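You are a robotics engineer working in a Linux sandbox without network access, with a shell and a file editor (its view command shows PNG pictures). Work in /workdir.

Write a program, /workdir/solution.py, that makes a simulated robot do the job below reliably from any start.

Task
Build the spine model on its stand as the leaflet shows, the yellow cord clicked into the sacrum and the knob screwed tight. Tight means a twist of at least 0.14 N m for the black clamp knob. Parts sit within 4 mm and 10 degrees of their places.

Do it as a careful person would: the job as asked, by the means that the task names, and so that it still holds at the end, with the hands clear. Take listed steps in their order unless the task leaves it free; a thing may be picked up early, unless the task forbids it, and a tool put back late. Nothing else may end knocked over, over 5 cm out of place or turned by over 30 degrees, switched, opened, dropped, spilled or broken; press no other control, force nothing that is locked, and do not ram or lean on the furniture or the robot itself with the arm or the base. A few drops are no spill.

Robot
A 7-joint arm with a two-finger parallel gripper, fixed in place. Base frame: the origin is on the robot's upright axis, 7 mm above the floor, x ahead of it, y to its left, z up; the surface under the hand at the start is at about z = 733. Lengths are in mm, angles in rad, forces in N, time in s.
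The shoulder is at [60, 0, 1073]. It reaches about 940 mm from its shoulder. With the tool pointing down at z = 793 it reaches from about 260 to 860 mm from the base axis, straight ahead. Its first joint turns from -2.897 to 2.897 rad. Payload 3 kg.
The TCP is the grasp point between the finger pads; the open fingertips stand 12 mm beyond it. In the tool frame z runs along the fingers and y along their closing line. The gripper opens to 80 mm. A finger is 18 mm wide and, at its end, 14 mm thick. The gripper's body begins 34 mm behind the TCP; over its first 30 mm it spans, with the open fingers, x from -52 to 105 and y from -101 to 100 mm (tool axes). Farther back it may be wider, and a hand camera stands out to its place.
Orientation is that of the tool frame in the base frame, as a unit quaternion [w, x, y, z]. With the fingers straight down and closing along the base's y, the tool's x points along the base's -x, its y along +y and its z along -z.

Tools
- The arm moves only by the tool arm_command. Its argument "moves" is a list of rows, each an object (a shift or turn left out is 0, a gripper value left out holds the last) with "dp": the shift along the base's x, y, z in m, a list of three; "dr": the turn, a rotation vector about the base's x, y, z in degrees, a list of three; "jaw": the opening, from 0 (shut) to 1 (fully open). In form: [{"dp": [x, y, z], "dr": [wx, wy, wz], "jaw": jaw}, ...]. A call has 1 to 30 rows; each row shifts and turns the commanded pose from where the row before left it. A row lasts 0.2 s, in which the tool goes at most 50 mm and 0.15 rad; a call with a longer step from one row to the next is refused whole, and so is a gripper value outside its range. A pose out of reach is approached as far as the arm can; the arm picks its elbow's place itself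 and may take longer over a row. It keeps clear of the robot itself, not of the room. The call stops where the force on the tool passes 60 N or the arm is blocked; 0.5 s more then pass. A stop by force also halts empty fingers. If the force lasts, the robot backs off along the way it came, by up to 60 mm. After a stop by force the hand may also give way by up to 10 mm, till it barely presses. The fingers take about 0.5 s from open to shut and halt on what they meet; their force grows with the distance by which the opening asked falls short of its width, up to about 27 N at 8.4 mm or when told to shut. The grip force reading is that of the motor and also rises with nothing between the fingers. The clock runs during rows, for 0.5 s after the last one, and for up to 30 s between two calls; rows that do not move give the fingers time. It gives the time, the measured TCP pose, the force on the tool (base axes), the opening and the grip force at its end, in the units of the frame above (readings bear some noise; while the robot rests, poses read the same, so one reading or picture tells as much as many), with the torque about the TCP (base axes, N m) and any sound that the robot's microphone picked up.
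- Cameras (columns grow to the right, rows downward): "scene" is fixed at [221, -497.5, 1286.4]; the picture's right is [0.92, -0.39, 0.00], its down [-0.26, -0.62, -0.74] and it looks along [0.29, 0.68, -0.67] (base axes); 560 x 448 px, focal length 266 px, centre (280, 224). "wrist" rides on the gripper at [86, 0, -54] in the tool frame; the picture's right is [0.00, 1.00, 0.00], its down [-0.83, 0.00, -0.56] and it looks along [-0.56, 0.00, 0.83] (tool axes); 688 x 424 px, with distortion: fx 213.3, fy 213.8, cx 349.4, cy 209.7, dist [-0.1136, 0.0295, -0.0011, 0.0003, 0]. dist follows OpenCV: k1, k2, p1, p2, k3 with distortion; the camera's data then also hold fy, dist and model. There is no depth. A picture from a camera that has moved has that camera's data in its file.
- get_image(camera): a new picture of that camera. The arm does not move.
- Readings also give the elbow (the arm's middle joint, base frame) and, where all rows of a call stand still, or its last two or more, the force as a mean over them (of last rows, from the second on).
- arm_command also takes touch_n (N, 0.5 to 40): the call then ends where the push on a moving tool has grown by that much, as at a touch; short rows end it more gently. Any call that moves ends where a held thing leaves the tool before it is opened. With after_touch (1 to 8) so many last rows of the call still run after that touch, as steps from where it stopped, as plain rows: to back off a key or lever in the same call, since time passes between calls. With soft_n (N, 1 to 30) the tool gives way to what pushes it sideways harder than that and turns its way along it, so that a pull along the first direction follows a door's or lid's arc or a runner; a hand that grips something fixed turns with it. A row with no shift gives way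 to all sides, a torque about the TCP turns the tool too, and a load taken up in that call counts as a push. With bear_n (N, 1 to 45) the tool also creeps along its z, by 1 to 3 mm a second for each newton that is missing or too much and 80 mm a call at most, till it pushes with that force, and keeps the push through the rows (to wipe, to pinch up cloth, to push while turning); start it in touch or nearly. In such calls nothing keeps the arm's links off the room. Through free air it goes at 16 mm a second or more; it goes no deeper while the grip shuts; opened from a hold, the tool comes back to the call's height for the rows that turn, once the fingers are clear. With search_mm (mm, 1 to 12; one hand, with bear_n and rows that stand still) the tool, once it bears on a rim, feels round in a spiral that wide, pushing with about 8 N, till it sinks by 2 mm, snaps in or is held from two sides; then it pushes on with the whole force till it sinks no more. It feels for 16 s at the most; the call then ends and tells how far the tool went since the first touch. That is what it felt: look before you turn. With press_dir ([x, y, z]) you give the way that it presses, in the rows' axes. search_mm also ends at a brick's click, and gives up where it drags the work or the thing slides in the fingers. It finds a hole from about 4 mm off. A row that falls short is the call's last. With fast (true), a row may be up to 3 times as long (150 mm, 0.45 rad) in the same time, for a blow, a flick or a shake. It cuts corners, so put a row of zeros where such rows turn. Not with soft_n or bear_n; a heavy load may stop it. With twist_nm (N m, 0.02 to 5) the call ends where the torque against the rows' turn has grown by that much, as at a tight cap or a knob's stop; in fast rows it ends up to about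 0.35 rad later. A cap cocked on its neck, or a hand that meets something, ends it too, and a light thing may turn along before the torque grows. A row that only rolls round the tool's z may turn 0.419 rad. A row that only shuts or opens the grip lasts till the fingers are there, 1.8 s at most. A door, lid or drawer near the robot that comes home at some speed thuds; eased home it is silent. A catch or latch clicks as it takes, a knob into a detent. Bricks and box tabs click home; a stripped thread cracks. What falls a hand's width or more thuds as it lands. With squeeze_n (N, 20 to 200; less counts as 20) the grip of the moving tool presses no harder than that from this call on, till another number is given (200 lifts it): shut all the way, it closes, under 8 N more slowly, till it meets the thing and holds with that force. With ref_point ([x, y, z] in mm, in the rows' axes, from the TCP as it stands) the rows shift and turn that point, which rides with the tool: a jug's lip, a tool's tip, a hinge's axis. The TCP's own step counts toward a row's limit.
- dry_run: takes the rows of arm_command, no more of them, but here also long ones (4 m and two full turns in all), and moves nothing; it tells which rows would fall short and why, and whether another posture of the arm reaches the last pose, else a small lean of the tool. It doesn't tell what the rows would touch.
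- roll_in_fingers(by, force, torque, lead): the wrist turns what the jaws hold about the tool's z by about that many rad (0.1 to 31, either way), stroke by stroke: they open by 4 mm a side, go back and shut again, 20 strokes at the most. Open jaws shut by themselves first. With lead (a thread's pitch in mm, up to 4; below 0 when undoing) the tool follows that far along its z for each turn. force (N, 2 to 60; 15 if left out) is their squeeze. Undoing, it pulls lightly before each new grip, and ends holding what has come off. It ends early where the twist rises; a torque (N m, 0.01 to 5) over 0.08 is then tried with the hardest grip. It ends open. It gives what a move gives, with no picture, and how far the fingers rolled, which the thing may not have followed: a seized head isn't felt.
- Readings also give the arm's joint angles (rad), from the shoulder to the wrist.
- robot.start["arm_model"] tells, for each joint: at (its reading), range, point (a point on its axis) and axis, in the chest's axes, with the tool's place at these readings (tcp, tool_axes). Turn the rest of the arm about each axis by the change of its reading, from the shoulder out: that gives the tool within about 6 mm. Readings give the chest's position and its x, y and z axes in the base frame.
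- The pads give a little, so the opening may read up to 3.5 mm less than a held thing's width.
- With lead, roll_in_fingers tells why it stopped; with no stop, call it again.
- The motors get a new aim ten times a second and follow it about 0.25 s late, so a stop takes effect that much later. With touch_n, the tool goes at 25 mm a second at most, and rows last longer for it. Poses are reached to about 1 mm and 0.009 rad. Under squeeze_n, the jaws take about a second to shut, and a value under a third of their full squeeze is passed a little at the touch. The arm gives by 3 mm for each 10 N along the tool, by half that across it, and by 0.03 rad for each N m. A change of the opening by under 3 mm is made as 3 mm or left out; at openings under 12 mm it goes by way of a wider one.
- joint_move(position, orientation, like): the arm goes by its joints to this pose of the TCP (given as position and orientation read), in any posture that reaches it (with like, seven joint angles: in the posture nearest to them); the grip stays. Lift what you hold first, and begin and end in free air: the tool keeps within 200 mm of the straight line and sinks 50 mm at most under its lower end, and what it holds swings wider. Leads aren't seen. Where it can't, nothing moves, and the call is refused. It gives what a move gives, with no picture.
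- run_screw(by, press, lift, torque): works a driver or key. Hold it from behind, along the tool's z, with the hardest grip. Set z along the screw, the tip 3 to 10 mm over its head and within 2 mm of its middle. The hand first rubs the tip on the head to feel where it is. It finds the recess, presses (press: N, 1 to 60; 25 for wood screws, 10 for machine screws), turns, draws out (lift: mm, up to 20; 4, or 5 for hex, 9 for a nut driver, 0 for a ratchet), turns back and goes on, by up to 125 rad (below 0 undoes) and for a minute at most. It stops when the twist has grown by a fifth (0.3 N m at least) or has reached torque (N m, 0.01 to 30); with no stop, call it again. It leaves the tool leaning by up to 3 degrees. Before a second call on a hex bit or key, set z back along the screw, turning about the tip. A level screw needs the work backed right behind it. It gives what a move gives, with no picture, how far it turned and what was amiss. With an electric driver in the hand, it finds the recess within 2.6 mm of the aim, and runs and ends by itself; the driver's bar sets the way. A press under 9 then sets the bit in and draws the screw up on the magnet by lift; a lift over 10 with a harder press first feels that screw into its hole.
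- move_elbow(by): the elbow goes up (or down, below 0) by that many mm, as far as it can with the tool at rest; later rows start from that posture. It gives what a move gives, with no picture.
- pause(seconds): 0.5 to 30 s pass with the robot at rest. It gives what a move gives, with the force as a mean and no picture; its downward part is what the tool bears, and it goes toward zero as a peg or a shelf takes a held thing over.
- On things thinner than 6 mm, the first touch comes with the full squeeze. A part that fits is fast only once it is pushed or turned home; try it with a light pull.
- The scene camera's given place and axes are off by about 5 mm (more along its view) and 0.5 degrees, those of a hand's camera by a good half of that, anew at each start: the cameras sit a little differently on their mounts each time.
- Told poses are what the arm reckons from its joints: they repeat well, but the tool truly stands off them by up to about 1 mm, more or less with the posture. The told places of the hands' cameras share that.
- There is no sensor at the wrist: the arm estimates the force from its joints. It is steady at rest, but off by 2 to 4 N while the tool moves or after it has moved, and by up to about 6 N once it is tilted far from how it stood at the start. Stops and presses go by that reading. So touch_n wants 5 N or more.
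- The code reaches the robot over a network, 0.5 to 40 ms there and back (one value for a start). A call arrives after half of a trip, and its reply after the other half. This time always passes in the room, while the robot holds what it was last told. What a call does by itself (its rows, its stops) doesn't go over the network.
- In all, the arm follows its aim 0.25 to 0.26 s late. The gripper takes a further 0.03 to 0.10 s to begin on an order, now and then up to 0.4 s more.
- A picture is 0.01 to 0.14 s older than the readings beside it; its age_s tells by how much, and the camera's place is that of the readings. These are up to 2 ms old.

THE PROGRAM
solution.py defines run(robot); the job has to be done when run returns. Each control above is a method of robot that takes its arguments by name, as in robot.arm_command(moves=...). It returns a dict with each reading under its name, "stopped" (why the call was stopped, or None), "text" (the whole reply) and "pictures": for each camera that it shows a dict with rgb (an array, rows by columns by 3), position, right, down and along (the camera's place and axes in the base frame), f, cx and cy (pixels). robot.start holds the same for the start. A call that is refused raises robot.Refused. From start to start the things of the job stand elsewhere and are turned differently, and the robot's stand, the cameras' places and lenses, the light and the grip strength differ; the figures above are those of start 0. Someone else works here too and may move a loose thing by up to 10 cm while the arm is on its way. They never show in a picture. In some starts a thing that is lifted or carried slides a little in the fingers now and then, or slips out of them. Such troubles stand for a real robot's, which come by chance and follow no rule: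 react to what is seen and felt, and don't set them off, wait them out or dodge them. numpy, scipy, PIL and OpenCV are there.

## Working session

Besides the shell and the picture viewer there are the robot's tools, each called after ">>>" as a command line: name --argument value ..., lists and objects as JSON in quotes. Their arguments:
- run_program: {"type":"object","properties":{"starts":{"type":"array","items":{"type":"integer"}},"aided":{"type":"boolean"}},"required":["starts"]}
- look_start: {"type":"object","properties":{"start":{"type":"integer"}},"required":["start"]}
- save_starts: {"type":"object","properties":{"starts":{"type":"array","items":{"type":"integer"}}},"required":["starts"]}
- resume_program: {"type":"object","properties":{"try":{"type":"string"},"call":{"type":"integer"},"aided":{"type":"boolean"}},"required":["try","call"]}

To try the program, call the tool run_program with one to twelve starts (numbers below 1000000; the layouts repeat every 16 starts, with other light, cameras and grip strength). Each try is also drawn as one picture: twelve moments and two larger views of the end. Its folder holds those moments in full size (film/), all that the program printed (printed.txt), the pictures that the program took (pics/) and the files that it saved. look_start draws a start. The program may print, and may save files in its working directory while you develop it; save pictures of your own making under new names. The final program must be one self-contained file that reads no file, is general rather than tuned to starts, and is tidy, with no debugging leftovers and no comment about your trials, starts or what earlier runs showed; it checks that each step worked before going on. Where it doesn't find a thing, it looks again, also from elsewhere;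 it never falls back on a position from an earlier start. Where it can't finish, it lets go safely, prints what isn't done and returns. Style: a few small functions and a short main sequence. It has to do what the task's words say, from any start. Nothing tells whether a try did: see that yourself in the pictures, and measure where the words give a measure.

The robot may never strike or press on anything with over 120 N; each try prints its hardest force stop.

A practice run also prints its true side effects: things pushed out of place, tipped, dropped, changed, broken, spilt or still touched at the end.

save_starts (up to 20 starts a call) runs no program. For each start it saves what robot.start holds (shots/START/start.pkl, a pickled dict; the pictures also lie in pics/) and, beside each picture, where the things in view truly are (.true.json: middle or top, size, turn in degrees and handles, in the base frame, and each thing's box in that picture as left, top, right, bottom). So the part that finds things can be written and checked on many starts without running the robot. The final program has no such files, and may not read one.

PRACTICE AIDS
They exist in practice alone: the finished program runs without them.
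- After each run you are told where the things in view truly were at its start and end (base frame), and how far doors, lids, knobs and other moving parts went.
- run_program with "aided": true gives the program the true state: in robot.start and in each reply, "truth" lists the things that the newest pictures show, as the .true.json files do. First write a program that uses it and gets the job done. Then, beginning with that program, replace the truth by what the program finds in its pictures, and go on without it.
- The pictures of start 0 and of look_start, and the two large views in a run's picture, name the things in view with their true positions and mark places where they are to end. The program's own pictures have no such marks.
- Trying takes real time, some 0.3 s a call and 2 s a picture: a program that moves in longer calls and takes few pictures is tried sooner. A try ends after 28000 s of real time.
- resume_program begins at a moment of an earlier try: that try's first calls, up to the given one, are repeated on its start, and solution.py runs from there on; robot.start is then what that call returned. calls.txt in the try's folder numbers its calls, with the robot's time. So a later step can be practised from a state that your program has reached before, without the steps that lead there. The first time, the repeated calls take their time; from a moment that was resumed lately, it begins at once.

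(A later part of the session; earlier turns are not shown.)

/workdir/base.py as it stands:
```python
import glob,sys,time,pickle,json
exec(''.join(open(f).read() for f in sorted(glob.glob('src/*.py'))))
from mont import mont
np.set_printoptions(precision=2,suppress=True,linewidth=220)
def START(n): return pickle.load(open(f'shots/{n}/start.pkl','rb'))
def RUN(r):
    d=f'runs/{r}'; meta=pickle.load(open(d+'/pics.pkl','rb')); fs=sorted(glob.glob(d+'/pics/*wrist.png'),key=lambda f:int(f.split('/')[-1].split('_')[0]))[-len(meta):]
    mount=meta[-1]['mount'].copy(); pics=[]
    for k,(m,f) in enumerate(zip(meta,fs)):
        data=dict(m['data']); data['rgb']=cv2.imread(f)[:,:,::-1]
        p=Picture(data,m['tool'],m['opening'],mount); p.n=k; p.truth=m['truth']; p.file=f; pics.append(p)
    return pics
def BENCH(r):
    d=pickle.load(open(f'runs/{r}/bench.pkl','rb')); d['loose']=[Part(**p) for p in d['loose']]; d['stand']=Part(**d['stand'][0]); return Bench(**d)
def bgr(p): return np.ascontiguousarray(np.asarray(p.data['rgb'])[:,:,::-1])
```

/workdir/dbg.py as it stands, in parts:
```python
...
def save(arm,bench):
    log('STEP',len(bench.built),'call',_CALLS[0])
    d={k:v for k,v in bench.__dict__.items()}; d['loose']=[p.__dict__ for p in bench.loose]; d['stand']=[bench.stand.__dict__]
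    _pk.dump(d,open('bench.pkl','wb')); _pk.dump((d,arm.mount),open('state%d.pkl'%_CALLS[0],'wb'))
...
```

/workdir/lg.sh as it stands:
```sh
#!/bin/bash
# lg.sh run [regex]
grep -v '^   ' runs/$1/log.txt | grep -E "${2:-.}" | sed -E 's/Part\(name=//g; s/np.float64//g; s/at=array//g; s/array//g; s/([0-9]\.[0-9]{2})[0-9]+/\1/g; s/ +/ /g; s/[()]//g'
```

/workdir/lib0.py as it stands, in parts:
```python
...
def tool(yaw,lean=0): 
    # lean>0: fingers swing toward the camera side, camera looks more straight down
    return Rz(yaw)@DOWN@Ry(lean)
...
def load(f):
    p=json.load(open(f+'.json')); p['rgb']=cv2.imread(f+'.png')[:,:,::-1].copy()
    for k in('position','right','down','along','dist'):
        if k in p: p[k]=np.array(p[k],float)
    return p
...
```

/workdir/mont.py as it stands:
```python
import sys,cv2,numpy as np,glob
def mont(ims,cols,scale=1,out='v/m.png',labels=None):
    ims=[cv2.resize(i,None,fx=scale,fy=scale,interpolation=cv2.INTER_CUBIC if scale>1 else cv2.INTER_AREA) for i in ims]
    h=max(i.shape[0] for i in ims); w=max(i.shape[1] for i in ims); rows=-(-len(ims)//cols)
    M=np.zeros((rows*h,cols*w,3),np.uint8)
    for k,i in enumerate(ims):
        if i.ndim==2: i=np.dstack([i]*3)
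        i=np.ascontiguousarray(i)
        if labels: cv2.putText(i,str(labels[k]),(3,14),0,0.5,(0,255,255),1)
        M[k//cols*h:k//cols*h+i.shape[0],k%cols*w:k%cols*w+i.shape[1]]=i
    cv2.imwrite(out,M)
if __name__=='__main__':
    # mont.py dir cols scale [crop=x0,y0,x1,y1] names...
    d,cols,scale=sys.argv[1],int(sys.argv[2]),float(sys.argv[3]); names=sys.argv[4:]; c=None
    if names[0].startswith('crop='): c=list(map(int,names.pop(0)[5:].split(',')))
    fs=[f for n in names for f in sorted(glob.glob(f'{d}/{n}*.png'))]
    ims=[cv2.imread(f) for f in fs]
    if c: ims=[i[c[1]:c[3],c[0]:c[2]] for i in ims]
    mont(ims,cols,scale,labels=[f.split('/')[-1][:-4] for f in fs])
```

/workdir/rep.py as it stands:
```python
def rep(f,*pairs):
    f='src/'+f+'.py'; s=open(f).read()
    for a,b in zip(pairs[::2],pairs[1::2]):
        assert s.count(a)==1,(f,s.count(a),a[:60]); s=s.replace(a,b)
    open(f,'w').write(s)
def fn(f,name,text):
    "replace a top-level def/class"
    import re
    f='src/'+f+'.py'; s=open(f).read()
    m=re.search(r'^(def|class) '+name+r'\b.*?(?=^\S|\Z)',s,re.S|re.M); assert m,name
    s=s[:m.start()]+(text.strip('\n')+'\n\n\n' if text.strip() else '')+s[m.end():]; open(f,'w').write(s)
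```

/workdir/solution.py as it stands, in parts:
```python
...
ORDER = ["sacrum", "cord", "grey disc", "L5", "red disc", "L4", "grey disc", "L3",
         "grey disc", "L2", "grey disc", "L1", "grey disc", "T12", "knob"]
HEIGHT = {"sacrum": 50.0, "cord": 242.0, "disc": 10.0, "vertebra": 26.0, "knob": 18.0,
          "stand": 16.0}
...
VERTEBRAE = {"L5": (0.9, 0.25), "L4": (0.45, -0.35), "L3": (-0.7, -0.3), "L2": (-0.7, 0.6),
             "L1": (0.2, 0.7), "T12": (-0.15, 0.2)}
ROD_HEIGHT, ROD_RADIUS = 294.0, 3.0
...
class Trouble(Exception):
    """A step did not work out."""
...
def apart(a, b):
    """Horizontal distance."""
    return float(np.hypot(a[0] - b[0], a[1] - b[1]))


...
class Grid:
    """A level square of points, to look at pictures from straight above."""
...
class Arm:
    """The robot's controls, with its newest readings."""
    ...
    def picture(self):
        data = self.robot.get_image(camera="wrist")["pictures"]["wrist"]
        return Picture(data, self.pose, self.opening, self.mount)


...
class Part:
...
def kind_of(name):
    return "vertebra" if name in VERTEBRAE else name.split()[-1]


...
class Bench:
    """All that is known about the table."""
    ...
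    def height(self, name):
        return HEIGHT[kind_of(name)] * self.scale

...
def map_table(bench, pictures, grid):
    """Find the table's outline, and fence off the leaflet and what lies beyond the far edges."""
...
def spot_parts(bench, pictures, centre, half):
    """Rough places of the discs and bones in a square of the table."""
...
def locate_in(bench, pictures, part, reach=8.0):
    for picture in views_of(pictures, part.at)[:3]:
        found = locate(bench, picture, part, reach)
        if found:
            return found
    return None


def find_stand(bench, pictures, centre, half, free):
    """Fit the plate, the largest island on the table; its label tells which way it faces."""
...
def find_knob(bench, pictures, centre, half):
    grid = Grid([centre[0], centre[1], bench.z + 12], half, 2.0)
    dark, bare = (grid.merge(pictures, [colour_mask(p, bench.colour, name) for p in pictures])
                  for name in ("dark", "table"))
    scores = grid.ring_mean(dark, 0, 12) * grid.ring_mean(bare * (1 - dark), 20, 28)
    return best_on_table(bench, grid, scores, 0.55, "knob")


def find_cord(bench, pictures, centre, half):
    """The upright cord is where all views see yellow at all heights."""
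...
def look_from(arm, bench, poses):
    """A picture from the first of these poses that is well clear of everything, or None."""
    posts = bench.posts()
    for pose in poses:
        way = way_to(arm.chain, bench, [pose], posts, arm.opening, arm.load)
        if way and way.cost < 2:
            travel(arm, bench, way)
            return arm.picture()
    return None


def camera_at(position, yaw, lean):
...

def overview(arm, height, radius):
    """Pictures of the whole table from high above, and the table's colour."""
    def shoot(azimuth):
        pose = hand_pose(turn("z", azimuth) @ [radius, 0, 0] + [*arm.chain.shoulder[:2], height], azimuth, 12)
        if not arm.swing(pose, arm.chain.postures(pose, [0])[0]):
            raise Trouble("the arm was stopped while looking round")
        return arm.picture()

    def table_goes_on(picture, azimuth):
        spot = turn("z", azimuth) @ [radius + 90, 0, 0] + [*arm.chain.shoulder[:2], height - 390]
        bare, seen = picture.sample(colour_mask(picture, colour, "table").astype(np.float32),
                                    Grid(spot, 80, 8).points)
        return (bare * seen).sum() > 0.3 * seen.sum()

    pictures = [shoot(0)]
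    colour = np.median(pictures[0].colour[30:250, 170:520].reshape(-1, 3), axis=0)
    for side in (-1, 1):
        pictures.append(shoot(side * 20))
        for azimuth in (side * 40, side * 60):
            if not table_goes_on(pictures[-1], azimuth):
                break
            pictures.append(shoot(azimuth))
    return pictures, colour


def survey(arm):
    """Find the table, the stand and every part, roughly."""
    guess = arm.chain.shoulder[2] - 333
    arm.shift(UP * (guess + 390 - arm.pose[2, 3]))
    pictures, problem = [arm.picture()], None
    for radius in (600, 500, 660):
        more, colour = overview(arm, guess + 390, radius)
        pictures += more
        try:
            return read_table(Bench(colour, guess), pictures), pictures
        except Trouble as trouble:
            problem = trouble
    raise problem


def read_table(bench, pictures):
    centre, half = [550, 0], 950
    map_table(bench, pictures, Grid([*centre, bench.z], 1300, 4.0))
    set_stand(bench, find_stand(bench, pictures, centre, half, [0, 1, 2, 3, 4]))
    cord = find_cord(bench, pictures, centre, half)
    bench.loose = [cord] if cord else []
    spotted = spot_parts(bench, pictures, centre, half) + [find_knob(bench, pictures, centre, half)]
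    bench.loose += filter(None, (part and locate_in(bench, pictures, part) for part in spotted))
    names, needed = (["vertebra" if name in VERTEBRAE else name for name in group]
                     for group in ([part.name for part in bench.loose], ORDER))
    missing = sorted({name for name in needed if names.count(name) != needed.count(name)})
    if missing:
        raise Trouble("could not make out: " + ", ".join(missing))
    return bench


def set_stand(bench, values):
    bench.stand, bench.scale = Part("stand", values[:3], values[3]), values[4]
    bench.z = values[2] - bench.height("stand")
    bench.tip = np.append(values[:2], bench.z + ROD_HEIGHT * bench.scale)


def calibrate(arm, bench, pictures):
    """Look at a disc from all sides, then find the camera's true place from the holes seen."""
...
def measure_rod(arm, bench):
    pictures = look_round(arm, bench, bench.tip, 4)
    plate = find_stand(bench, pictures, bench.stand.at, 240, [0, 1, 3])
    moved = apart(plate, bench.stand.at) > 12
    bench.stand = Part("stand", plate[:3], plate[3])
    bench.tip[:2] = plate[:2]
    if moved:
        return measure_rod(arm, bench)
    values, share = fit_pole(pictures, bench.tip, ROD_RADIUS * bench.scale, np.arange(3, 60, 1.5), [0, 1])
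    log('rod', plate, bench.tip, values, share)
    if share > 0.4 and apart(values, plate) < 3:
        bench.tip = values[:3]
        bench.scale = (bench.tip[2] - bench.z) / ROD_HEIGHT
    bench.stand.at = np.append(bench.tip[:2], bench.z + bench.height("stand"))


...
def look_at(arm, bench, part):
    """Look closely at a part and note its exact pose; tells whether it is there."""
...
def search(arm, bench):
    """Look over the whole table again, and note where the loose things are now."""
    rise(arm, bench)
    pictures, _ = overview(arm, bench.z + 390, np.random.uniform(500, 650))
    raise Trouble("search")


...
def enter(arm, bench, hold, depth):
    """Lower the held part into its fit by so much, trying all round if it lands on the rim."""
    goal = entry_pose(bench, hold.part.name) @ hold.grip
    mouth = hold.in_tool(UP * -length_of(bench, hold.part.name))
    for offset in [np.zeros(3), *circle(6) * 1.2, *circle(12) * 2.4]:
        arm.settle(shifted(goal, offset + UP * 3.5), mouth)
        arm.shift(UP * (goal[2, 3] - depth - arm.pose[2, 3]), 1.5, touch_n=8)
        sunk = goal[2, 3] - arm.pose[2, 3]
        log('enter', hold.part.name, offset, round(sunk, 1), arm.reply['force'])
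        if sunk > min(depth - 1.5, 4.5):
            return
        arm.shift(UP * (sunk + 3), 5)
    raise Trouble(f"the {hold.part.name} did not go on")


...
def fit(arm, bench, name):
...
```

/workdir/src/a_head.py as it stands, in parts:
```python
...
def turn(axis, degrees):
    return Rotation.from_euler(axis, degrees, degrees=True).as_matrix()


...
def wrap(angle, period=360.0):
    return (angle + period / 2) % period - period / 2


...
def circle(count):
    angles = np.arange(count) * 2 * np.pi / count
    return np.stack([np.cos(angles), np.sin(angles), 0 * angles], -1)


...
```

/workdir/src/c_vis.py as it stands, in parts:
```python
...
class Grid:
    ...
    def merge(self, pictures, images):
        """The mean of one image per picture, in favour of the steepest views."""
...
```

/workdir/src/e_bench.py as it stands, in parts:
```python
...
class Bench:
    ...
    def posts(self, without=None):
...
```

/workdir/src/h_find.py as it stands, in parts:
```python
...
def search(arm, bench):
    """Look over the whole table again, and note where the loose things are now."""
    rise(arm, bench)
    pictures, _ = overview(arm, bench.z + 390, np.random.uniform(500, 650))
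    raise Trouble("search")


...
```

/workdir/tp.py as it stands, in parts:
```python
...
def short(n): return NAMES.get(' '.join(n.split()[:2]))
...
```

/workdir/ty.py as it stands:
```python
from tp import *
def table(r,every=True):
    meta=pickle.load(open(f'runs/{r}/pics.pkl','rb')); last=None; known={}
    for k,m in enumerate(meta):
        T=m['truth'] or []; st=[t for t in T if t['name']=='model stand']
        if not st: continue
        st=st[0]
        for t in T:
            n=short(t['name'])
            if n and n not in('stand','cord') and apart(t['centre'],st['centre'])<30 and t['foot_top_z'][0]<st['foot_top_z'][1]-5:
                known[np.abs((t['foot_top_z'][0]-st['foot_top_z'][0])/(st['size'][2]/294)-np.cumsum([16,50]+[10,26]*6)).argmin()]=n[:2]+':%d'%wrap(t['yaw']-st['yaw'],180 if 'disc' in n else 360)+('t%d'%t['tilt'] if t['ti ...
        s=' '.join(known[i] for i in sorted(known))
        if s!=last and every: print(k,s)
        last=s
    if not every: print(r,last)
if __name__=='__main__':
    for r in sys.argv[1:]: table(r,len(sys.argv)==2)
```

```bash
cd /workdir && python - <<'E'
from rep import *
rep('g_survey','''    bench.tip = np.append(values[:2], bench.z + ROD_HEIGHT * bench.scale)
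''','''    bench.tip = np.append(values[:2], bench.z + ROD_HEIGHT * bench.scale)
    for part in bench.loose:
        part.at[2] = bench.z + bench.height(part.name)
''')
fn('g_survey','read_table','''
def read_table(bench, pictures):
    map_table(bench, pictures, Grid([*TABLE_MIDDLE, bench.z], 1300, 4.0))
    set_stand(bench, find_stand(bench, pictures, TABLE_MIDDLE, TABLE_HALF, [0, 1, 2, 3, 4]))
    list_parts(bench, pictures)
    kinds, needed = [part.kind for part in bench.loose], [kind_of(name) for name in ORDER]
    missing = sorted({kind for kind in needed if kinds.count(kind) < needed.count(kind)})
    if missing:
        raise Trouble("could not make out every " + ", ".join(missing))
    return bench


def list_parts(bench, pictures):
    """Note all loose parts that the pictures show."""
    cord = "cord" not in bench.built and find_cord(bench, pictures, TABLE_MIDDLE, TABLE_HALF)
    bench.loose = [cord] if cord else [part for part in bench.loose if part.name in ("cord", "holder")]
    spotted = spot_parts(bench, pictures, TABLE_MIDDLE, TABLE_HALF)
    spotted += filter(None, [find_knob(bench, pictures, TABLE_MIDDLE, TABLE_HALF)])
    bench.loose += filter(None, (locate_in(bench, pictures, part) for part in spotted))
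    log('parts', [p.name for p in bench.loose])
''')
rep('g_survey','''def overview(arm''','''TABLE_MIDDLE, TABLE_HALF = (550, 0), 950  # the square that is searched


def overview(arm''')
rep('h_find','''    moved = apart(plate, bench.stand.at) > 12
    bench.stand = Part("stand", plate[:3], plate[3])
    bench.tip[:2] = plate[:2]
''','''    moved = apart(plate, bench.stand.at) > 12
    set_stand(bench, plate)
''','''        bench.tip = values[:3]
        bench.scale = (bench.tip[2] - bench.z) / ROD_HEIGHT
    bench.stand.at = np.append(bench.tip[:2], bench.z + bench.height("stand"))
''','''        scale = (values[2] - bench.z) / ROD_HEIGHT
        set_stand(bench, np.array([*values[:2], bench.z + HEIGHT["stand"] * scale, plate[3], scale]))
''','''    raise Trouble("search")
''','''    list_parts(bench, pictures)
    bones = [part for part in bench.loose if part.kind == "vertebra"]
    if {part.name for part in bones} != set(VERTEBRAE) - set(bench.built):
        for part in bones:
            look_at(arm, bench, part)
''')
rep('j_fit','''        if sunk > min(depth - 1.5, 4.5):''','''        if sunk > 3:''','''    arm.picture()
    {"cord"''','''    arm.picture()
    if arm.opening < hold.width - 3:
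        raise Trouble("lost")
    {"cord"''')
E
cat > x7.py <<'E'
import traceback
def run(robot):
    arm=Arm(robot)
    bench,pictures=survey(arm); log(bench.z,bench.scale,bench.stand)
    calibrate(arm,bench,pictures); log(bench.z,bench.scale,bench.stand,arm.mount[:3,3],np.degrees(Rotation.from_matrix(arm.mount[:3,:3]).as_rotvec()))
    measure_rod(arm,bench); n=0
    while len(bench.built)<10:
        save(arm,bench)
        try: fit(arm,bench,ORDER[len(bench.built)])
        except Trouble as e:
            print(e); log('TROUBLE',e); n+=1; arm.picture()
            if n>3 or arm.load: break
    arm.picture()
E
cat src/*.py dbg.py x7.py > solution.py; python - <<'E'
from base import *
log=print
ps=RUN('012_start13')[:7]; b=Bench(np.median(ps[1].colour[40:250,200:500].reshape(-1,3),0),740); read_table(b,ps)
E
```

```text
Traceback (most recent call last):
  File "<stdin>", line 3, in <module>
  File "<string>", line 933, in read_table
  File "<string>", line 948, in list_parts
NameError: name 'log' is not defined
```

>>> run_program --starts '[0,1,2,3,4,5]' --aided true

```text
start 0: the program crashed; ended at 233 s after 186 calls; force stops 0; side effects: lum l5 is still touched; picture: runs/015_start0/film.png
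truly, at the start (base frame, mm): model stand middle [476.0, -76.0, 881.0], turned 113.0 degrees; model sacrum middle [695.0, 102.0, 758.0], turned 25.0 degrees; grey spinal disc middle [583.0, -302.0, 738.0], turned 54.0 degrees; red tipped vertebra middle [691.0, 583.0, 748.0], turned -140.0 degrees; red spinal disc middle [522.0, 139.0, 738.0], turned 126.0 degrees; orange tipped vertebra middle [374.0, 278.0, 748.0], turned -131.0 degrees; grey spinal disc middle [747.0, -256.0, 738.0], turned 84.0 degrees; green tipped vertebra middle [735.0, 262.0, 748.0], turned -48.0 degrees; grey spinal disc middle [443.0, -224.0, 738.0], turned -115.0 degrees; blue tipped vertebra middle [875.0, -210.0, 748.0], turned -152.0 degrees; grey spinal disc middle [721.0, -66.0, 738.0], turned 148.0 degrees; purple tipped vertebra middle [355.0, 485.0, 748.0], turned -48.0 degrees; grey spinal disc middle [794.0, 8.0, 738.0], turned -26.0 degrees; black tipped vertebra middle [619.0, 386.0, 748.0], turned 32.0 degrees; yellow spinal cord rod middle [798.0, -147.0, 861.0], turned 13.0 degrees; black clamp knob middle [811.0, -81.0, 742.0], turned -99.0 degrees
truly, at the end (base frame, mm): model stand middle [477.0, -76.0, 881.0], turned 113.0 degrees; model sacrum middle [474.0, -77.0, 774.0], turned 112.0 degrees; grey spinal disc middle [583.0, -302.0, 738.0], turned 54.0 degrees; red tipped vertebra middle [695.0, 587.0, 1095.0], turned -134.0 degrees; red spinal disc middle [522.0, 139.0, 738.0], turned 126.0 degrees; orange tipped vertebra middle [374.0, 278.0, 748.0], turned -131.0 degrees; grey spinal disc middle [747.0, -256.0, 738.0], turned 84.0 degrees; green tipped vertebra middle [735.0, 262.0, 748.0], turned -48.0 degrees; grey spinal disc middle [486.0, -71.0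, 804.0], turned -76.0 degrees; blue tipped vertebra middle [875.0, -210.0, 748.0], turned -152.0 degrees; grey spinal disc middle [721.0, -66.0, 738.0], turned 148.0 degrees; purple tipped vertebra middle [355.0, 485.0, 748.0], turned -48.0 degrees; grey spinal disc middle [794.0, 8.0, 738.0], turned -26.0 degrees; black tipped vertebra middle [619.0, 386.0, 748.0], turned 32.0 degrees; yellow spinal cord rod middle [460.0, -83.0, 887.0], turned 126.0 degrees; black clamp knob middle [811.0, -81.0, 742.0], turned -99.0 degrees
Traceback (most recent call last):
  File "solution.py", line 1361, in run
    try: fit(arm,bench,ORDER[len(bench.built)])
         ~~~^^^^^^^^^^^^^^^^^^^^^^^^^^^^^^^^^^^
  File "solution.py", line 1311, in fit
    put_down(arm, bench, hold, hold.to_goal)
    ~~~~~~~~^^^^^^^^^^^^^^^^^^^^^^^^^^^^^^^^
  File "solution.py", line 1232, in put_down
    travel(arm, bench, way)
    ~~~~~~^^^^^^^^^^^^^^^^^
  File "solution.py", line 839, in travel
    if not arm.swing(way.poses[-1], way.joints):
           ~~~~~~~~~^^^^^^^^^^^^^^^^^^^^^^^^^^^
  File "solution.py", line 482, in swing
    return not self.note(self.robot.joint_move(
                         ~~~~~~~~~~~~~~~~~~~~~^
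Refused: it found no way there; nothing moved

start 1: the program crashed; ended at 27 s after 19 calls; force stops 0; side effects: none; picture: runs/015_start1/film.png
truly, at the start (base frame, mm): model stand middle [691.0, -235.0, 887.0], turned -133.0 degrees; model sacrum middle [601.0, 48.0, 768.0], turned -105.0 degrees; grey spinal disc middle [476.0, -470.0, 748.0], turned 162.0 degrees; red tipped vertebra middle [736.0, 302.0, 759.0], turned -118.0 degrees; red spinal disc middle [782.0, -466.0, 748.0], turned -127.0 degrees; orange tipped vertebra middle [390.0, 54.0, 759.0], turned 176.0 degrees; grey spinal disc middle [543.0, -176.0, 748.0], turned -19.0 degrees; green tipped vertebra middle [716.0, -50.0, 759.0], turned -62.0 degrees; grey spinal disc middle [594.0, -552.0, 748.0], turned -153.0 degrees; blue tipped vertebra middle [719.0, -565.0, 759.0], turned 149.0 degrees; grey spinal disc middle [564.0, -66.0, 748.0], turned 52.0 degrees; purple tipped vertebra middle [429.0, 192.0, 759.0], turned -48.0 degrees; grey spinal disc middle [609.0, -456.0, 748.0], turned -131.0 degrees; black tipped vertebra middle [613.0, 205.0, 759.0], turned -85.0 degrees; yellow spinal cord rod middle [704.0, -413.0, 868.0], turned -1.0 degrees; black clamp knob middle [472.0, -164.0, 752.0], turned 179.0 degrees
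truly, at the end (base frame, mm): model stand middle [691.0, -235.0, 887.0], turned -133.0 degrees; model sacrum middle [601.0, 48.0, 768.0], turned -105.0 degrees; grey spinal disc middle [476.0, -470.0, 748.0], turned 162.0 degrees; red tipped vertebra middle [736.0, 302.0, 759.0], turned -118.0 degrees; red spinal disc middle [782.0, -466.0, 748.0], turned -127.0 degrees; orange tipped vertebra middle [390.0, 54.0, 759.0], turned 176.0 degrees; grey spinal disc middle [543.0, -176.0, 748.0], turned -19.0 degrees; green tipped vertebra middle [716.0, -50.0, 759.0], turned -62.0 degrees; grey spinal disc middle [594.0, -552.0, 748.0], turned -153.0 degrees; blue tipped vertebra middle [719.0, -565.0, 759.0], turned 149.0 degrees; grey spinal disc middle [564.0, -66.0, 748.0], turned 52.0 degrees; purple tipped vertebra middle [429.0, 192.0, 759.0], turned -48.0 degrees; grey spinal disc middle [609.0, -456.0, 748.0], turned -131.0 degrees; black tipped vertebra middle [613.0, 205.0, 759.0], turned -85.0 degrees; yellow spinal cord rod middle [704.0, -413.0, 868.0], turned -1.0 degrees; black clamp knob middle [472.0, -164.0, 752.0], turned 179.0 degrees
Traceback (most recent call last):
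  File "solution.py", line 1357, in run
    calibrate(arm,bench,pictures); log(bench.z,bench.scale,bench.stand,arm.mount[:3,3],np.degrees(Rotation.from_matrix(arm.mount[:3,:3]).as_rotvec()))
    ~~~~~~~~~^^^^^^^^^^^^^^^^^^^^
  File "solution.py", line 967, in calibrate
    pictures.append(look_from(arm, bench, (
                    ~~~~~~~~~^^^^^^^^^^^^^^
  File "solution.py", line 851, in look_from
    travel(arm, bench, way)
    ~~~~~~^^^^^^^^^^^^^^^^^
  File "solution.py", line 838, in travel
    rise(arm, bench)
    ~~~~^^^^^^^^^^^^
  File "solution.py", line 821, in rise
    raise Trouble("the way up is not free")
<run_path>.Trouble: the way up is not free

start 2: the program crashed; ended at 39 s after 26 calls; force stops 0; side effects: none; picture: runs/015_start2/film.png
truly, at the start (base frame, mm): model stand middle [621.0, 286.0, 894.0], turned -150.0 degrees; model sacrum middle [632.0, 97.0, 770.0], turned -142.0 degrees; grey spinal disc middle [888.0, 238.0, 750.0], turned -87.0 degrees; red tipped vertebra middle [498.0, 720.0, 760.0], turned -7.0 degrees; red spinal disc middle [746.0, 5.0, 750.0], turned 52.0 degrees; orange tipped vertebra middle [347.0, 293.0, 760.0], turned 154.0 degrees; grey spinal disc middle [539.0, 141.0, 750.0], turned -16.0 degrees; green tipped vertebra middle [780.0, 329.0, 760.0], turned 166.0 degrees; grey spinal disc middle [497.0, 247.0, 750.0], turned 139.0 degrees; blue tipped vertebra middle [781.0, 159.0, 760.0], turned 64.0 degrees; grey spinal disc middle [916.0, -114.0, 750.0], turned -147.0 degrees; purple tipped vertebra middle [491.0, 385.0, 760.0], turned 121.0 degrees; grey spinal disc middle [791.0, -93.0, 750.0], turned 64.0 degrees; black tipped vertebra middle [596.0, 433.0, 760.0], turned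 -111.0 degrees; yellow spinal cord rod middle [843.0, 102.0, 874.0], turned 30.0 degrees; black clamp knob middle [634.0, -108.0, 754.0], turned 164.0 degrees
truly, at the end (base frame, mm): model stand middle [621.0, 286.0, 894.0], turned -150.0 degrees; model sacrum middle [632.0, 97.0, 770.0], turned -142.0 degrees; grey spinal disc middle [888.0, 238.0, 750.0], turned -87.0 degrees; red spinal disc middle [746.0, 5.0, 750.0], turned 52.0 degrees; orange tipped vertebra middle [347.0, 293.0, 760.0], turned 154.0 degrees; grey spinal disc middle [507.0, 188.0, 750.0], turned -17.0 degrees; green tipped vertebra middle [780.0, 329.0, 760.0], turned 166.0 degrees; grey spinal disc middle [497.0, 247.0, 750.0], turned 139.0 degrees; blue tipped vertebra middle [781.0, 159.0, 760.0], turned 64.0 degrees; grey spinal disc middle [916.0, -114.0, 750.0], turned -147.0 degrees; purple tipped vertebra middle [491.0, 385.0, 760.0], turned 121.0 degrees; grey spinal disc middle [791.0, -93.0, 750.0], turned 64.0 degrees; black tipped vertebra middle [596.0, 433.0, 760.0], turned -111.0 degrees; yellow spinal cord rod middle [843.0, 102.0, 874.0], turned 30.0 degrees; black clamp knob middle [634.0, -108.0, 754.0], turned 164.0 degrees
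Traceback (most recent call last):
  File "solution.py", line 1357, in run
    calibrate(arm,bench,pictures); log(bench.z,bench.scale,bench.stand,arm.mount[:3,3],np.degrees(Rotation.from_matrix(arm.mount[:3,:3]).as_rotvec()))
    ~~~~~~~~~^^^^^^^^^^^^^^^^^^^^
  File "solution.py", line 977, in calibrate
    raise Trouble("the disc could not be measured")
<run_path>.Trouble: the disc could not be measured

start 3: the program ran to its end; ended at 243 s after 220 calls; force stops 0; side effects: lum sacrum is still touched; picture: runs/015_start3/film.png
truly, at the start (base frame, mm): model stand middle [836.0, 88.0, 888.0], turned -93.0 degrees; model sacrum middle [473.0, 438.0, 764.0], turned 83.0 degrees; grey spinal disc middle [508.0, 166.0, 744.0], turned -106.0 degrees; red tipped vertebra middle [690.0, 544.0, 755.0], turned 150.0 degrees; red spinal disc middle [569.0, 10.0, 744.0], turned 42.0 degrees; orange tipped vertebra middle [482.0, 271.0, 755.0], turned 20.0 degrees; grey spinal disc middle [588.0, 130.0, 744.0], turned -18.0 degrees; green tipped vertebra middle [644.0, 309.0, 755.0], turned 45.0 degrees; grey spinal disc middle [627.0, -223.0, 744.0], turned 79.0 degrees; blue tipped vertebra middle [686.0, 58.0, 755.0], turned -154.0 degrees; grey spinal disc middle [478.0, 27.0, 744.0], turned 40.0 degrees; purple tipped vertebra middle [542.0, 585.0, 755.0], turned 177.0 degrees; grey spinal disc middle [383.0, -145.0, 744.0], turned -89.0 degrees; black tipped vertebra middle [761.0, 356.0, 755.0], turned 5.0 degrees; yellow spinal cord rod middle [729.0, -79.0, 868.0], turned -4.0 degrees; black clamp knob middle [910.0, -102.0, 748.0], turned -90.0 degrees
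truly, at the end (base frame, mm): model stand middle [836.0, 88.0, 888.0], turned -93.0 degrees; model sacrum middle [835.0, 87.0, 1065.0], turned -94.0 degrees; grey spinal disc middle [508.0, 166.0, 744.0], turned -106.0 degrees; red tipped vertebra middle [690.0, 544.0, 755.0], turned 150.0 degrees; red spinal disc middle [569.0, 10.0, 744.0], turned 42.0 degrees; orange tipped vertebra middle [482.0, 271.0, 755.0], turned 20.0 degrees; grey spinal disc middle [588.0, 130.0, 744.0], turned -18.0 degrees; green tipped vertebra middle [644.0, 309.0, 755.0], turned 45.0 degrees; grey spinal disc middle [627.0, -223.0, 744.0], turned 79.0 degrees; blue tipped vertebra middle [686.0, 58.0, 755.0], turned -154.0 degrees; grey spinal disc middle [478.0, 27.0, 744.0], turned 40.0 degrees; purple tipped vertebra middle [542.0, 585.0, 755.0], turned 177.0 degrees; grey spinal disc middle [383.0, -145.0, 744.0], turned -89.0 degrees; black tipped vertebra middle [761.0, 356.0, 755.0], turned 5.0 degrees; yellow spinal cord rod middle [729.0, -79.0, 868.0], turned -4.0 degrees; black clamp knob middle [910.0, -102.0, 748.0], turned -90.0 degrees
the fingers met something beside the sacrum
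the fingers met something beside the sacrum
the fingers met something beside the sacrum
the sacrum did not go on

start 4: the program ran to its end; ended at 479 s after 369 calls; force stops 0; side effects: none; picture: runs/015_start4/film.png
truly, at the start (base frame, mm): model stand middle [682.0, 158.0, 892.0], turned -93.0 degrees; model sacrum middle [440.0, 29.0, 767.0], turned -176.0 degrees; grey spinal disc middle [462.0, -82.0, 747.0], turned 24.0 degrees; red tipped vertebra middle [683.0, 484.0, 758.0], turned 95.0 degrees; red spinal disc middle [543.0, 79.0, 747.0], turned 153.0 degrees; orange tipped vertebra middle [576.0, 451.0, 758.0], turned -3.0 degrees; grey spinal disc middle [556.0, -199.0, 747.0], turned -84.0 degrees; green tipped vertebra middle [848.0, 68.0, 758.0], turned -67.0 degrees; grey spinal disc middle [808.0, 230.0, 747.0], turned -3.0 degrees; blue tipped vertebra middle [711.0, -44.0, 758.0], turned 5.0 degrees; grey spinal disc middle [633.0, -141.0, 747.0], turned -4.0 degrees; purple tipped vertebra middle [617.0, 313.0, 758.0], turned -138.0 degrees; grey spinal disc middle [815.0, -347.0, 747.0], turned 73.0 degrees; black tipped vertebra middle [797.0, 319.0, 758.0], turned -4.0 degrees; yellow spinal cord rod middle [774.0, -171.0, 872.0], turned 3.0 degrees; black clamp knob middle [470.0, -300.0, 751.0], turned 100.0 degrees
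truly, at the end (base frame, mm): model stand middle [682.0, 158.0, 892.0], turned -93.0 degrees; model sacrum middle [685.0, 157.0, 784.0], turned -93.0 degrees; grey spinal disc middle [671.0, 159.0, 924.0], turned -93.0 degrees; red tipped vertebra middle [694.0, 158.0, 835.0], turned -92.0 degrees; orange tipped vertebra middle [694.0, 158.0, 872.0], turned -91.0 degrees; grey spinal disc middle [556.0, -199.0, 747.0], turned -84.0 degrees; green tipped vertebra middle [695.0, 157.0, 908.0], turned -93.0 degrees; blue tipped vertebra middle [695.0, 158.0, 945.0], turned -91.0 degrees; grey spinal disc middle [671.0, 159.0, 888.0], turned 89.0 degrees; purple tipped vertebra middle [617.0, 313.0, 758.0], turned -138.0 degrees; grey spinal disc middle [815.0, -347.0, 747.0], turned 73.0 degrees; black tipped vertebra middle [797.0, 319.0, 758.0], turned -4.0 degrees; yellow spinal cord rod middle [701.0, 156.0, 898.0], turned -89.0 degrees; black clamp knob middle [470.0, -300.0, 751.0], turned 100.0 degrees

start 5: the program ran to its end; ended at 507 s after 402 calls; force stops 0; side effects: none; picture: runs/015_start5/film.png
truly, at the start (base frame, mm): model stand middle [710.0, -41.0, 896.0], turned -68.0 degrees; model sacrum middle [594.0, 190.0, 768.0], turned 97.0 degrees; grey spinal disc middle [571.0, -495.0, 747.0], turned 128.0 degrees; red tipped vertebra middle [699.0, 441.0, 758.0], turned 87.0 degrees; red spinal disc middle [520.0, -139.0, 747.0], turned -175.0 degrees; orange tipped vertebra middle [462.0, 213.0, 758.0], turned 41.0 degrees; grey spinal disc middle [408.0, -152.0, 747.0], turned -171.0 degrees; green tipped vertebra middle [724.0, 281.0, 758.0], turned -148.0 degrees; grey spinal disc middle [467.0, -215.0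, 747.0], turned -141.0 degrees; blue tipped vertebra middle [639.0, -218.0, 758.0], turned -60.0 degrees; grey spinal disc middle [667.0, -438.0, 747.0], turned 15.0 degrees; purple tipped vertebra middle [777.0, 154.0, 758.0], turned -94.0 degrees; grey spinal disc middle [835.0, -413.0, 747.0], turned 122.0 degrees; black tipped vertebra middle [446.0, 19.0, 758.0], turned -14.0 degrees; yellow spinal cord rod middle [749.0, -282.0, 875.0], turned 5.0 degrees; black clamp knob middle [690.0, -350.0, 751.0], turned -65.0 degrees
truly, at the end (base frame, mm): model stand middle [710.0, -41.0, 896.0], turned -68.0 degrees; model sacrum middle [712.0, -40.0, 784.0], turned -65.0 degrees; grey spinal disc middle [571.0, -495.0, 747.0], turned 128.0 degrees; red tipped vertebra middle [721.0, -36.0, 837.0], turned -66.0 degrees; orange tipped vertebra middle [721.0, -35.0, 875.0], turned -66.0 degrees; green tipped vertebra middle [721.0, -35.0, 913.0], turned -65.0 degrees; blue tipped vertebra middle [721.0, -36.0, 950.0], turned -67.0 degrees; grey spinal disc middle [667.0, -438.0, 747.0], turned 15.0 degrees; purple tipped vertebra middle [777.0, 154.0, 758.0], turned -94.0 degrees; grey spinal disc middle [699.0, -45.0, 929.0], turned 111.0 degrees; black tipped vertebra middle [446.0, 19.0, 758.0], turned -14.0 degrees; yellow spinal cord rod middle [727.0, -33.0, 902.0], turned -62.0 degrees; black clamp knob middle [690.0, -350.0, 751.0], turned -65.0 degrees; spine model leaflet middle [958.0, 221.0, 867.0], turned -86.0 degrees
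```

```bash
cd /workdir; echo 'def log(*a): print(*a)' >> base.py; for k in 0 1 2 3 4 5; do grep '^   >' runs/015_start$k/log.txt | tail -1 | cut -c1-28; done | tr '\n' ' '; echo; for k in 0 4 5; do python ty.py 015_start$k | tail -n +3 | awk '{printf "%s | ", $NF} END {print $0}'; done; for k in 0 4 5; do ./lg.sh 015_start$k '^(enter|TROU|rod)' | grep -v '\[0. 0. 0.\] [6-9]'; done; tail -4 runs/015_start1/log.txt | cut -c1-200;  tail -3 runs/015_start0/log.txt | cut -c1-200; ./lg.sh 015_start3 '^(enter|rod|grip)' | head -6; grep -B4 -m1 TROU runs/015_start3/log.txt | cut -c1-200
```

```text
   > 185 233.3 (221) [670.1,    > 19 27.2 (33) [360.6, 52    > 25 38.6 (43) [539.2, 13    > 218 243.4 (246) [858.2,    > 367 479.3 (460) [670.9,    > 400 506.8 (485) [698.8, 
gr:-9 | 38 sa:-1 gr:-9
gr:-1 | L5:1 | re:0 | L4:3 | gr:2 | L3:2 | gr:-1 | L2:2 | 73 sa:0 gr:0 L5:1 re:1 L4:2 gr:2 L3:0 gr:0 L2:2
gr:2 | L5:2 | re:-1 | L4:2 | gr:-2 | L3:2 | gr:-1 | L2:1 | 76 sa:3 gr:2 L5:2 re:-1 L4:2 gr:-2 L3:3 gr:-1 L2:1
rod [486.78 -72.5 750.26 113.04 0.98] [ 486.78 -72.5 1023.62] [ 485.91 -71.98 1025.12 0. 0. ] 0.73
rod [670.04 160.01 756.87 266.95 0.99] [ 670.04 160.01 1033.05] [ 671.5 158.28 1034.55 0. 0. ] 0.59
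rod [698.75 -45.82 757.7 291.33 1.03] [ 698.75 -45.82 1043.73] [ 699.93 -44.93 1049.98 0. 0. ] 0.64
745.4505748115849 0.9646884499563081 Part(name='stand', at=array([ 681.96, -228.63,  760.89]), yaw=np.float64(226.26912927005196))
   > 17 25.0 (31) [360.2, 520.0, 1154.8] F [-1.1, 1.2, -0.8] Mz 0.11 w 80.1 q [ 1.03  0.28  0.01  1.45 -0.    1.63  0.  ] 
   > 18 25.9 (32) [359.9, 519.7, 1180.2] F [0.2, 1.2, -1.6] Mz 0.06 w 80.1 q [ 1.03  0.28  0.02  1.38 -0.    1.69  0.  ] 
   > 19 27.2 (33) [360.6, 520.1, 1220.0] F [-0.7, 1.7, -0.4] Mz -0.03 w 80.1 q [ 1.03  0.32  0.02  1.23 -0.01  1.81  0.  ] 
   pic 41
   > 184 231.0 (219) [669.8, 581.2, 812.5] F [-2.4, -1.6, -1.6] Mz -0.25 w 54.8 q [ 0.75  1.15  0.01  1.03 -0.06  0.58 -3.04] 
   > 185 233.3 (221) [670.1, 580.9, 1096.6] F [-0.4, -0.1, -1.1] Mz -0.06 w 53.0 q [ 0.75  0.85  0.03  0.84 -0.06  1.06 -3.05] 
rod [826.26 89.35 755.6 266.39 1. ] [ 826.26 89.35 1032.64] [ 825.97 89.51 1037.14 0. 0. ] 0.57
grip sacrum 30.2 30.35 [ 0. 29.94 -8.85]
enter sacrum [0. 0. 0.] -0.7 [1.3, -0.1, 0.7]
enter sacrum [1.2 0. 0. ] -0.5 [2.7, -0.3, -0.4]
enter sacrum [0.6 1.04 0. ] -0.5 [2.1, -0.6, 0.1]
enter sacrum [-0.6 1.04 0. ] -0.5 [3.1, -1.1, -0.1]
   > 44 68.3 (66) [455.5, 440.7, 811.5] F [0.5, -1.5, -0.7] Mz 0.09 w 54.0 q [0.8  0.58 0.01 1.94 0.24 0.76 0.75] 
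   > 45 69.0 (67) [456.0, 441.1, 811.3] F [0.5, -1.4, -0.7] Mz 0.07 w 54.0 q [0.8  0.58 0.01 1.94 0.24 0.76 0.75] 
   > 46 70.4 (67) [455.9, 440.9, 799.9] F [2.1, 0.5, 0.3] Mz 0.18 w 54.0 q [0.8  0.6  0.01 1.94 0.24 0.74 0.74] {'stopped in row 4': 'the force on the tool changed by as much as was asked; the command
   > 47 71.5 (68) [456.1, 441.6, 841.4] F [0.5, 0.5, -1.4] Mz 0.15 w 54.0 q [0.81 0.52 0.   1.95 0.23 0.81 0.76] 
TROUBLE the fingers met something beside the sacrum
```

```bash
cd /workdir && cat > t4.py <<'E'
from base import *
ims=[]
for r in sys.argv[1:]:
    ps=[p for p in RUN(r)[:8] if p.tool[2,3]>1100]; b=Bench(np.median(ps[1].colour[30:250,170:520].reshape(-1,3),0),740); read_table(b,ps)
    g=Grid([550,0,740],1100,4.0); im=np.dstack([g.merge(ps,[bgr(p)[...,c] for p in ps]) for c in range(3)]).clip(0,255).astype(np.uint8).copy()
    px=lambda x,y:(int((x+550)/4),int((y+1100)/4))
    for x,y,rr,t in b.posts(): cv2.circle(im,px(x,y),int(rr/4),(0,0,255),1)
    for p in ps: cv2.drawMarker(im,px(*p.tool[:2,3]),(255,255,0),0,8)
    ims.append(im[:,100:480])
mont(ims,4,1)
E
python t4.py 015_start1 015_start0 015_start2 015_start5 >/dev/null
```

```text
(no output)
```

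View /workdir/v/m.png

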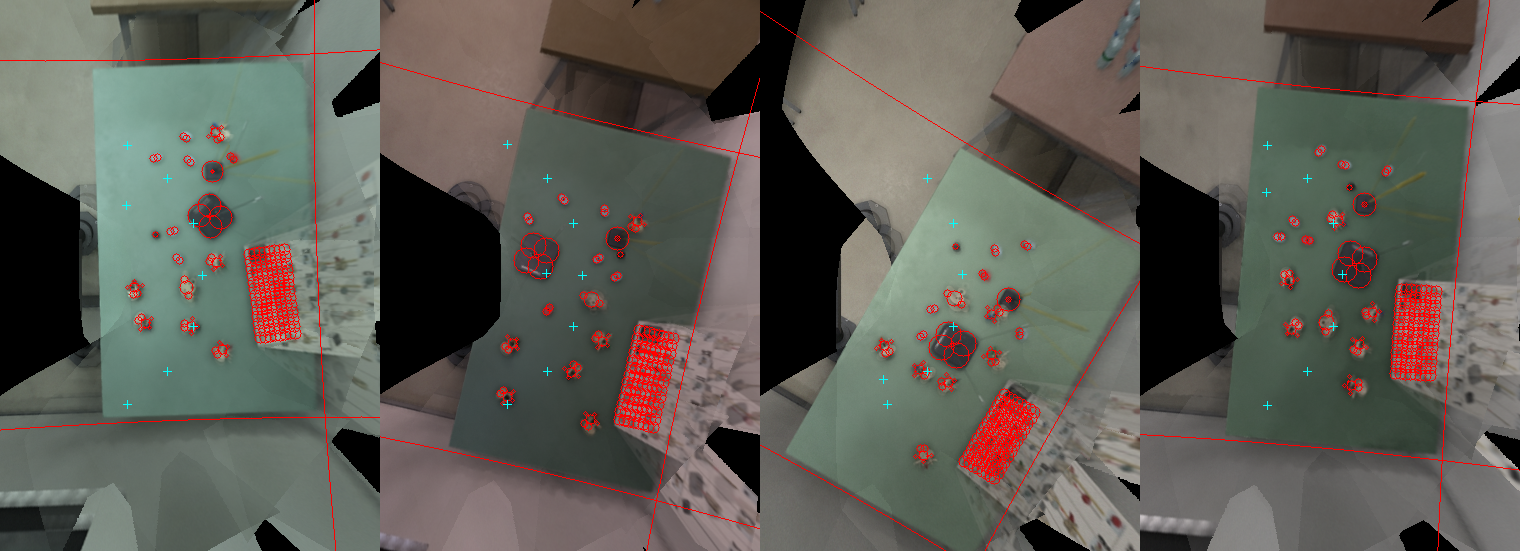

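```bash
cd /workdir && cat > tr.py <<'E'
from tp import *
import re
def rows(r):
    b=BENCH(r); meta=pickle.load(open(f'runs/{r}/pics.pkl','rb')); L=open(f'runs/{r}/log.txt').read().split('\n'); out=[]; known={}
    for i,l in enumerate(L):
        if l.startswith('grip'): g=np.array(re.search(r'\[(.*)\]',l).group(1).split(),float)
        if l.startswith('thread'):
            pos=np.array(eval(re.search(r'(\[.*?\])',L[i-1]).group(1))); k=int([x for x in L[i:] if x.startswith('   pic')][0].split()[1]); name=' '.join(l.split('[')[0].split()[1:-1])
            R=turn('z',b.stand.yaw); off=((pos-b.tip)@R-g)[:2]
            T=meta[k]['truth']; st=[t for t in T if t['name']=='model stand'][0]; before=dict(known)
            for t in T:
                n=short(t['name'])
                if n and n not in('stand','cord') and apart(t['centre'],st['centre'])<30:
                    known[int(np.abs((t['foot_top_z'][0]-st['foot_top_z'][0])/b.scale-np.cumsum([16,50]+[10,26]*6)).argmin())]=int(wrap(t['yaw']-st['yaw'],180))
            out.append((name,off,known[max(known)],[known[j]-before[j] for j in sorted(before)]))
    return out
if __name__=='__main__':
    for r in sys.argv[1:]:
        print(r,' | '.join('%s %.1f,%.1f y%d %s'%(n[:2],*o,y,('K%d'%max(d,key=abs) if d and max(map(abs,d))>1 else '')) for n,o,y,d in rows(r)[:9]))
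E
python tr.py 012_start13 015_start0 015_start4 015_start5
```

```text
012_start13 sa 0.1,-0.4 y-1  | gr 0.1,0.2 y-1  | L5 -0.1,0.1 y-1 K-4 | re -0.0,0.5 y3  | L4 0.6,-0.3 y0  | gr -0.1,0.1 y0  | L3 0.5,0.2 y5 K-8 | gr 0.1,0.5 y-1  | L2 -0.4,-0.6 y0 
015_start0 sa -0.3,-0.1 y-1  | gr 0.0,-0.2 y-9 
015_start4 sa 0.2,-0.0 y0  | gr -0.9,-0.0 y-1  | L5 0.1,0.3 y1  | re -0.5,0.3 y0  | L4 0.3,0.4 y3  | gr -0.2,-0.1 y2  | L3 0.0,0.5 y2  | gr -0.3,0.1 y-1 K-2 | L2 0.3,-0.2 y2 
015_start5 sa -0.2,0.6 y3  | gr -0.2,-0.4 y2  | L5 -0.1,0.2 y2  | re -0.0,-0.2 y-1  | L4 0.3,-0.0 y2  | gr 0.2,-0.2 y-2  | L3 -0.1,1.1 y2  | gr 0.2,-0.1 y-1  | L2 -0.3,-0.0 y1 
```

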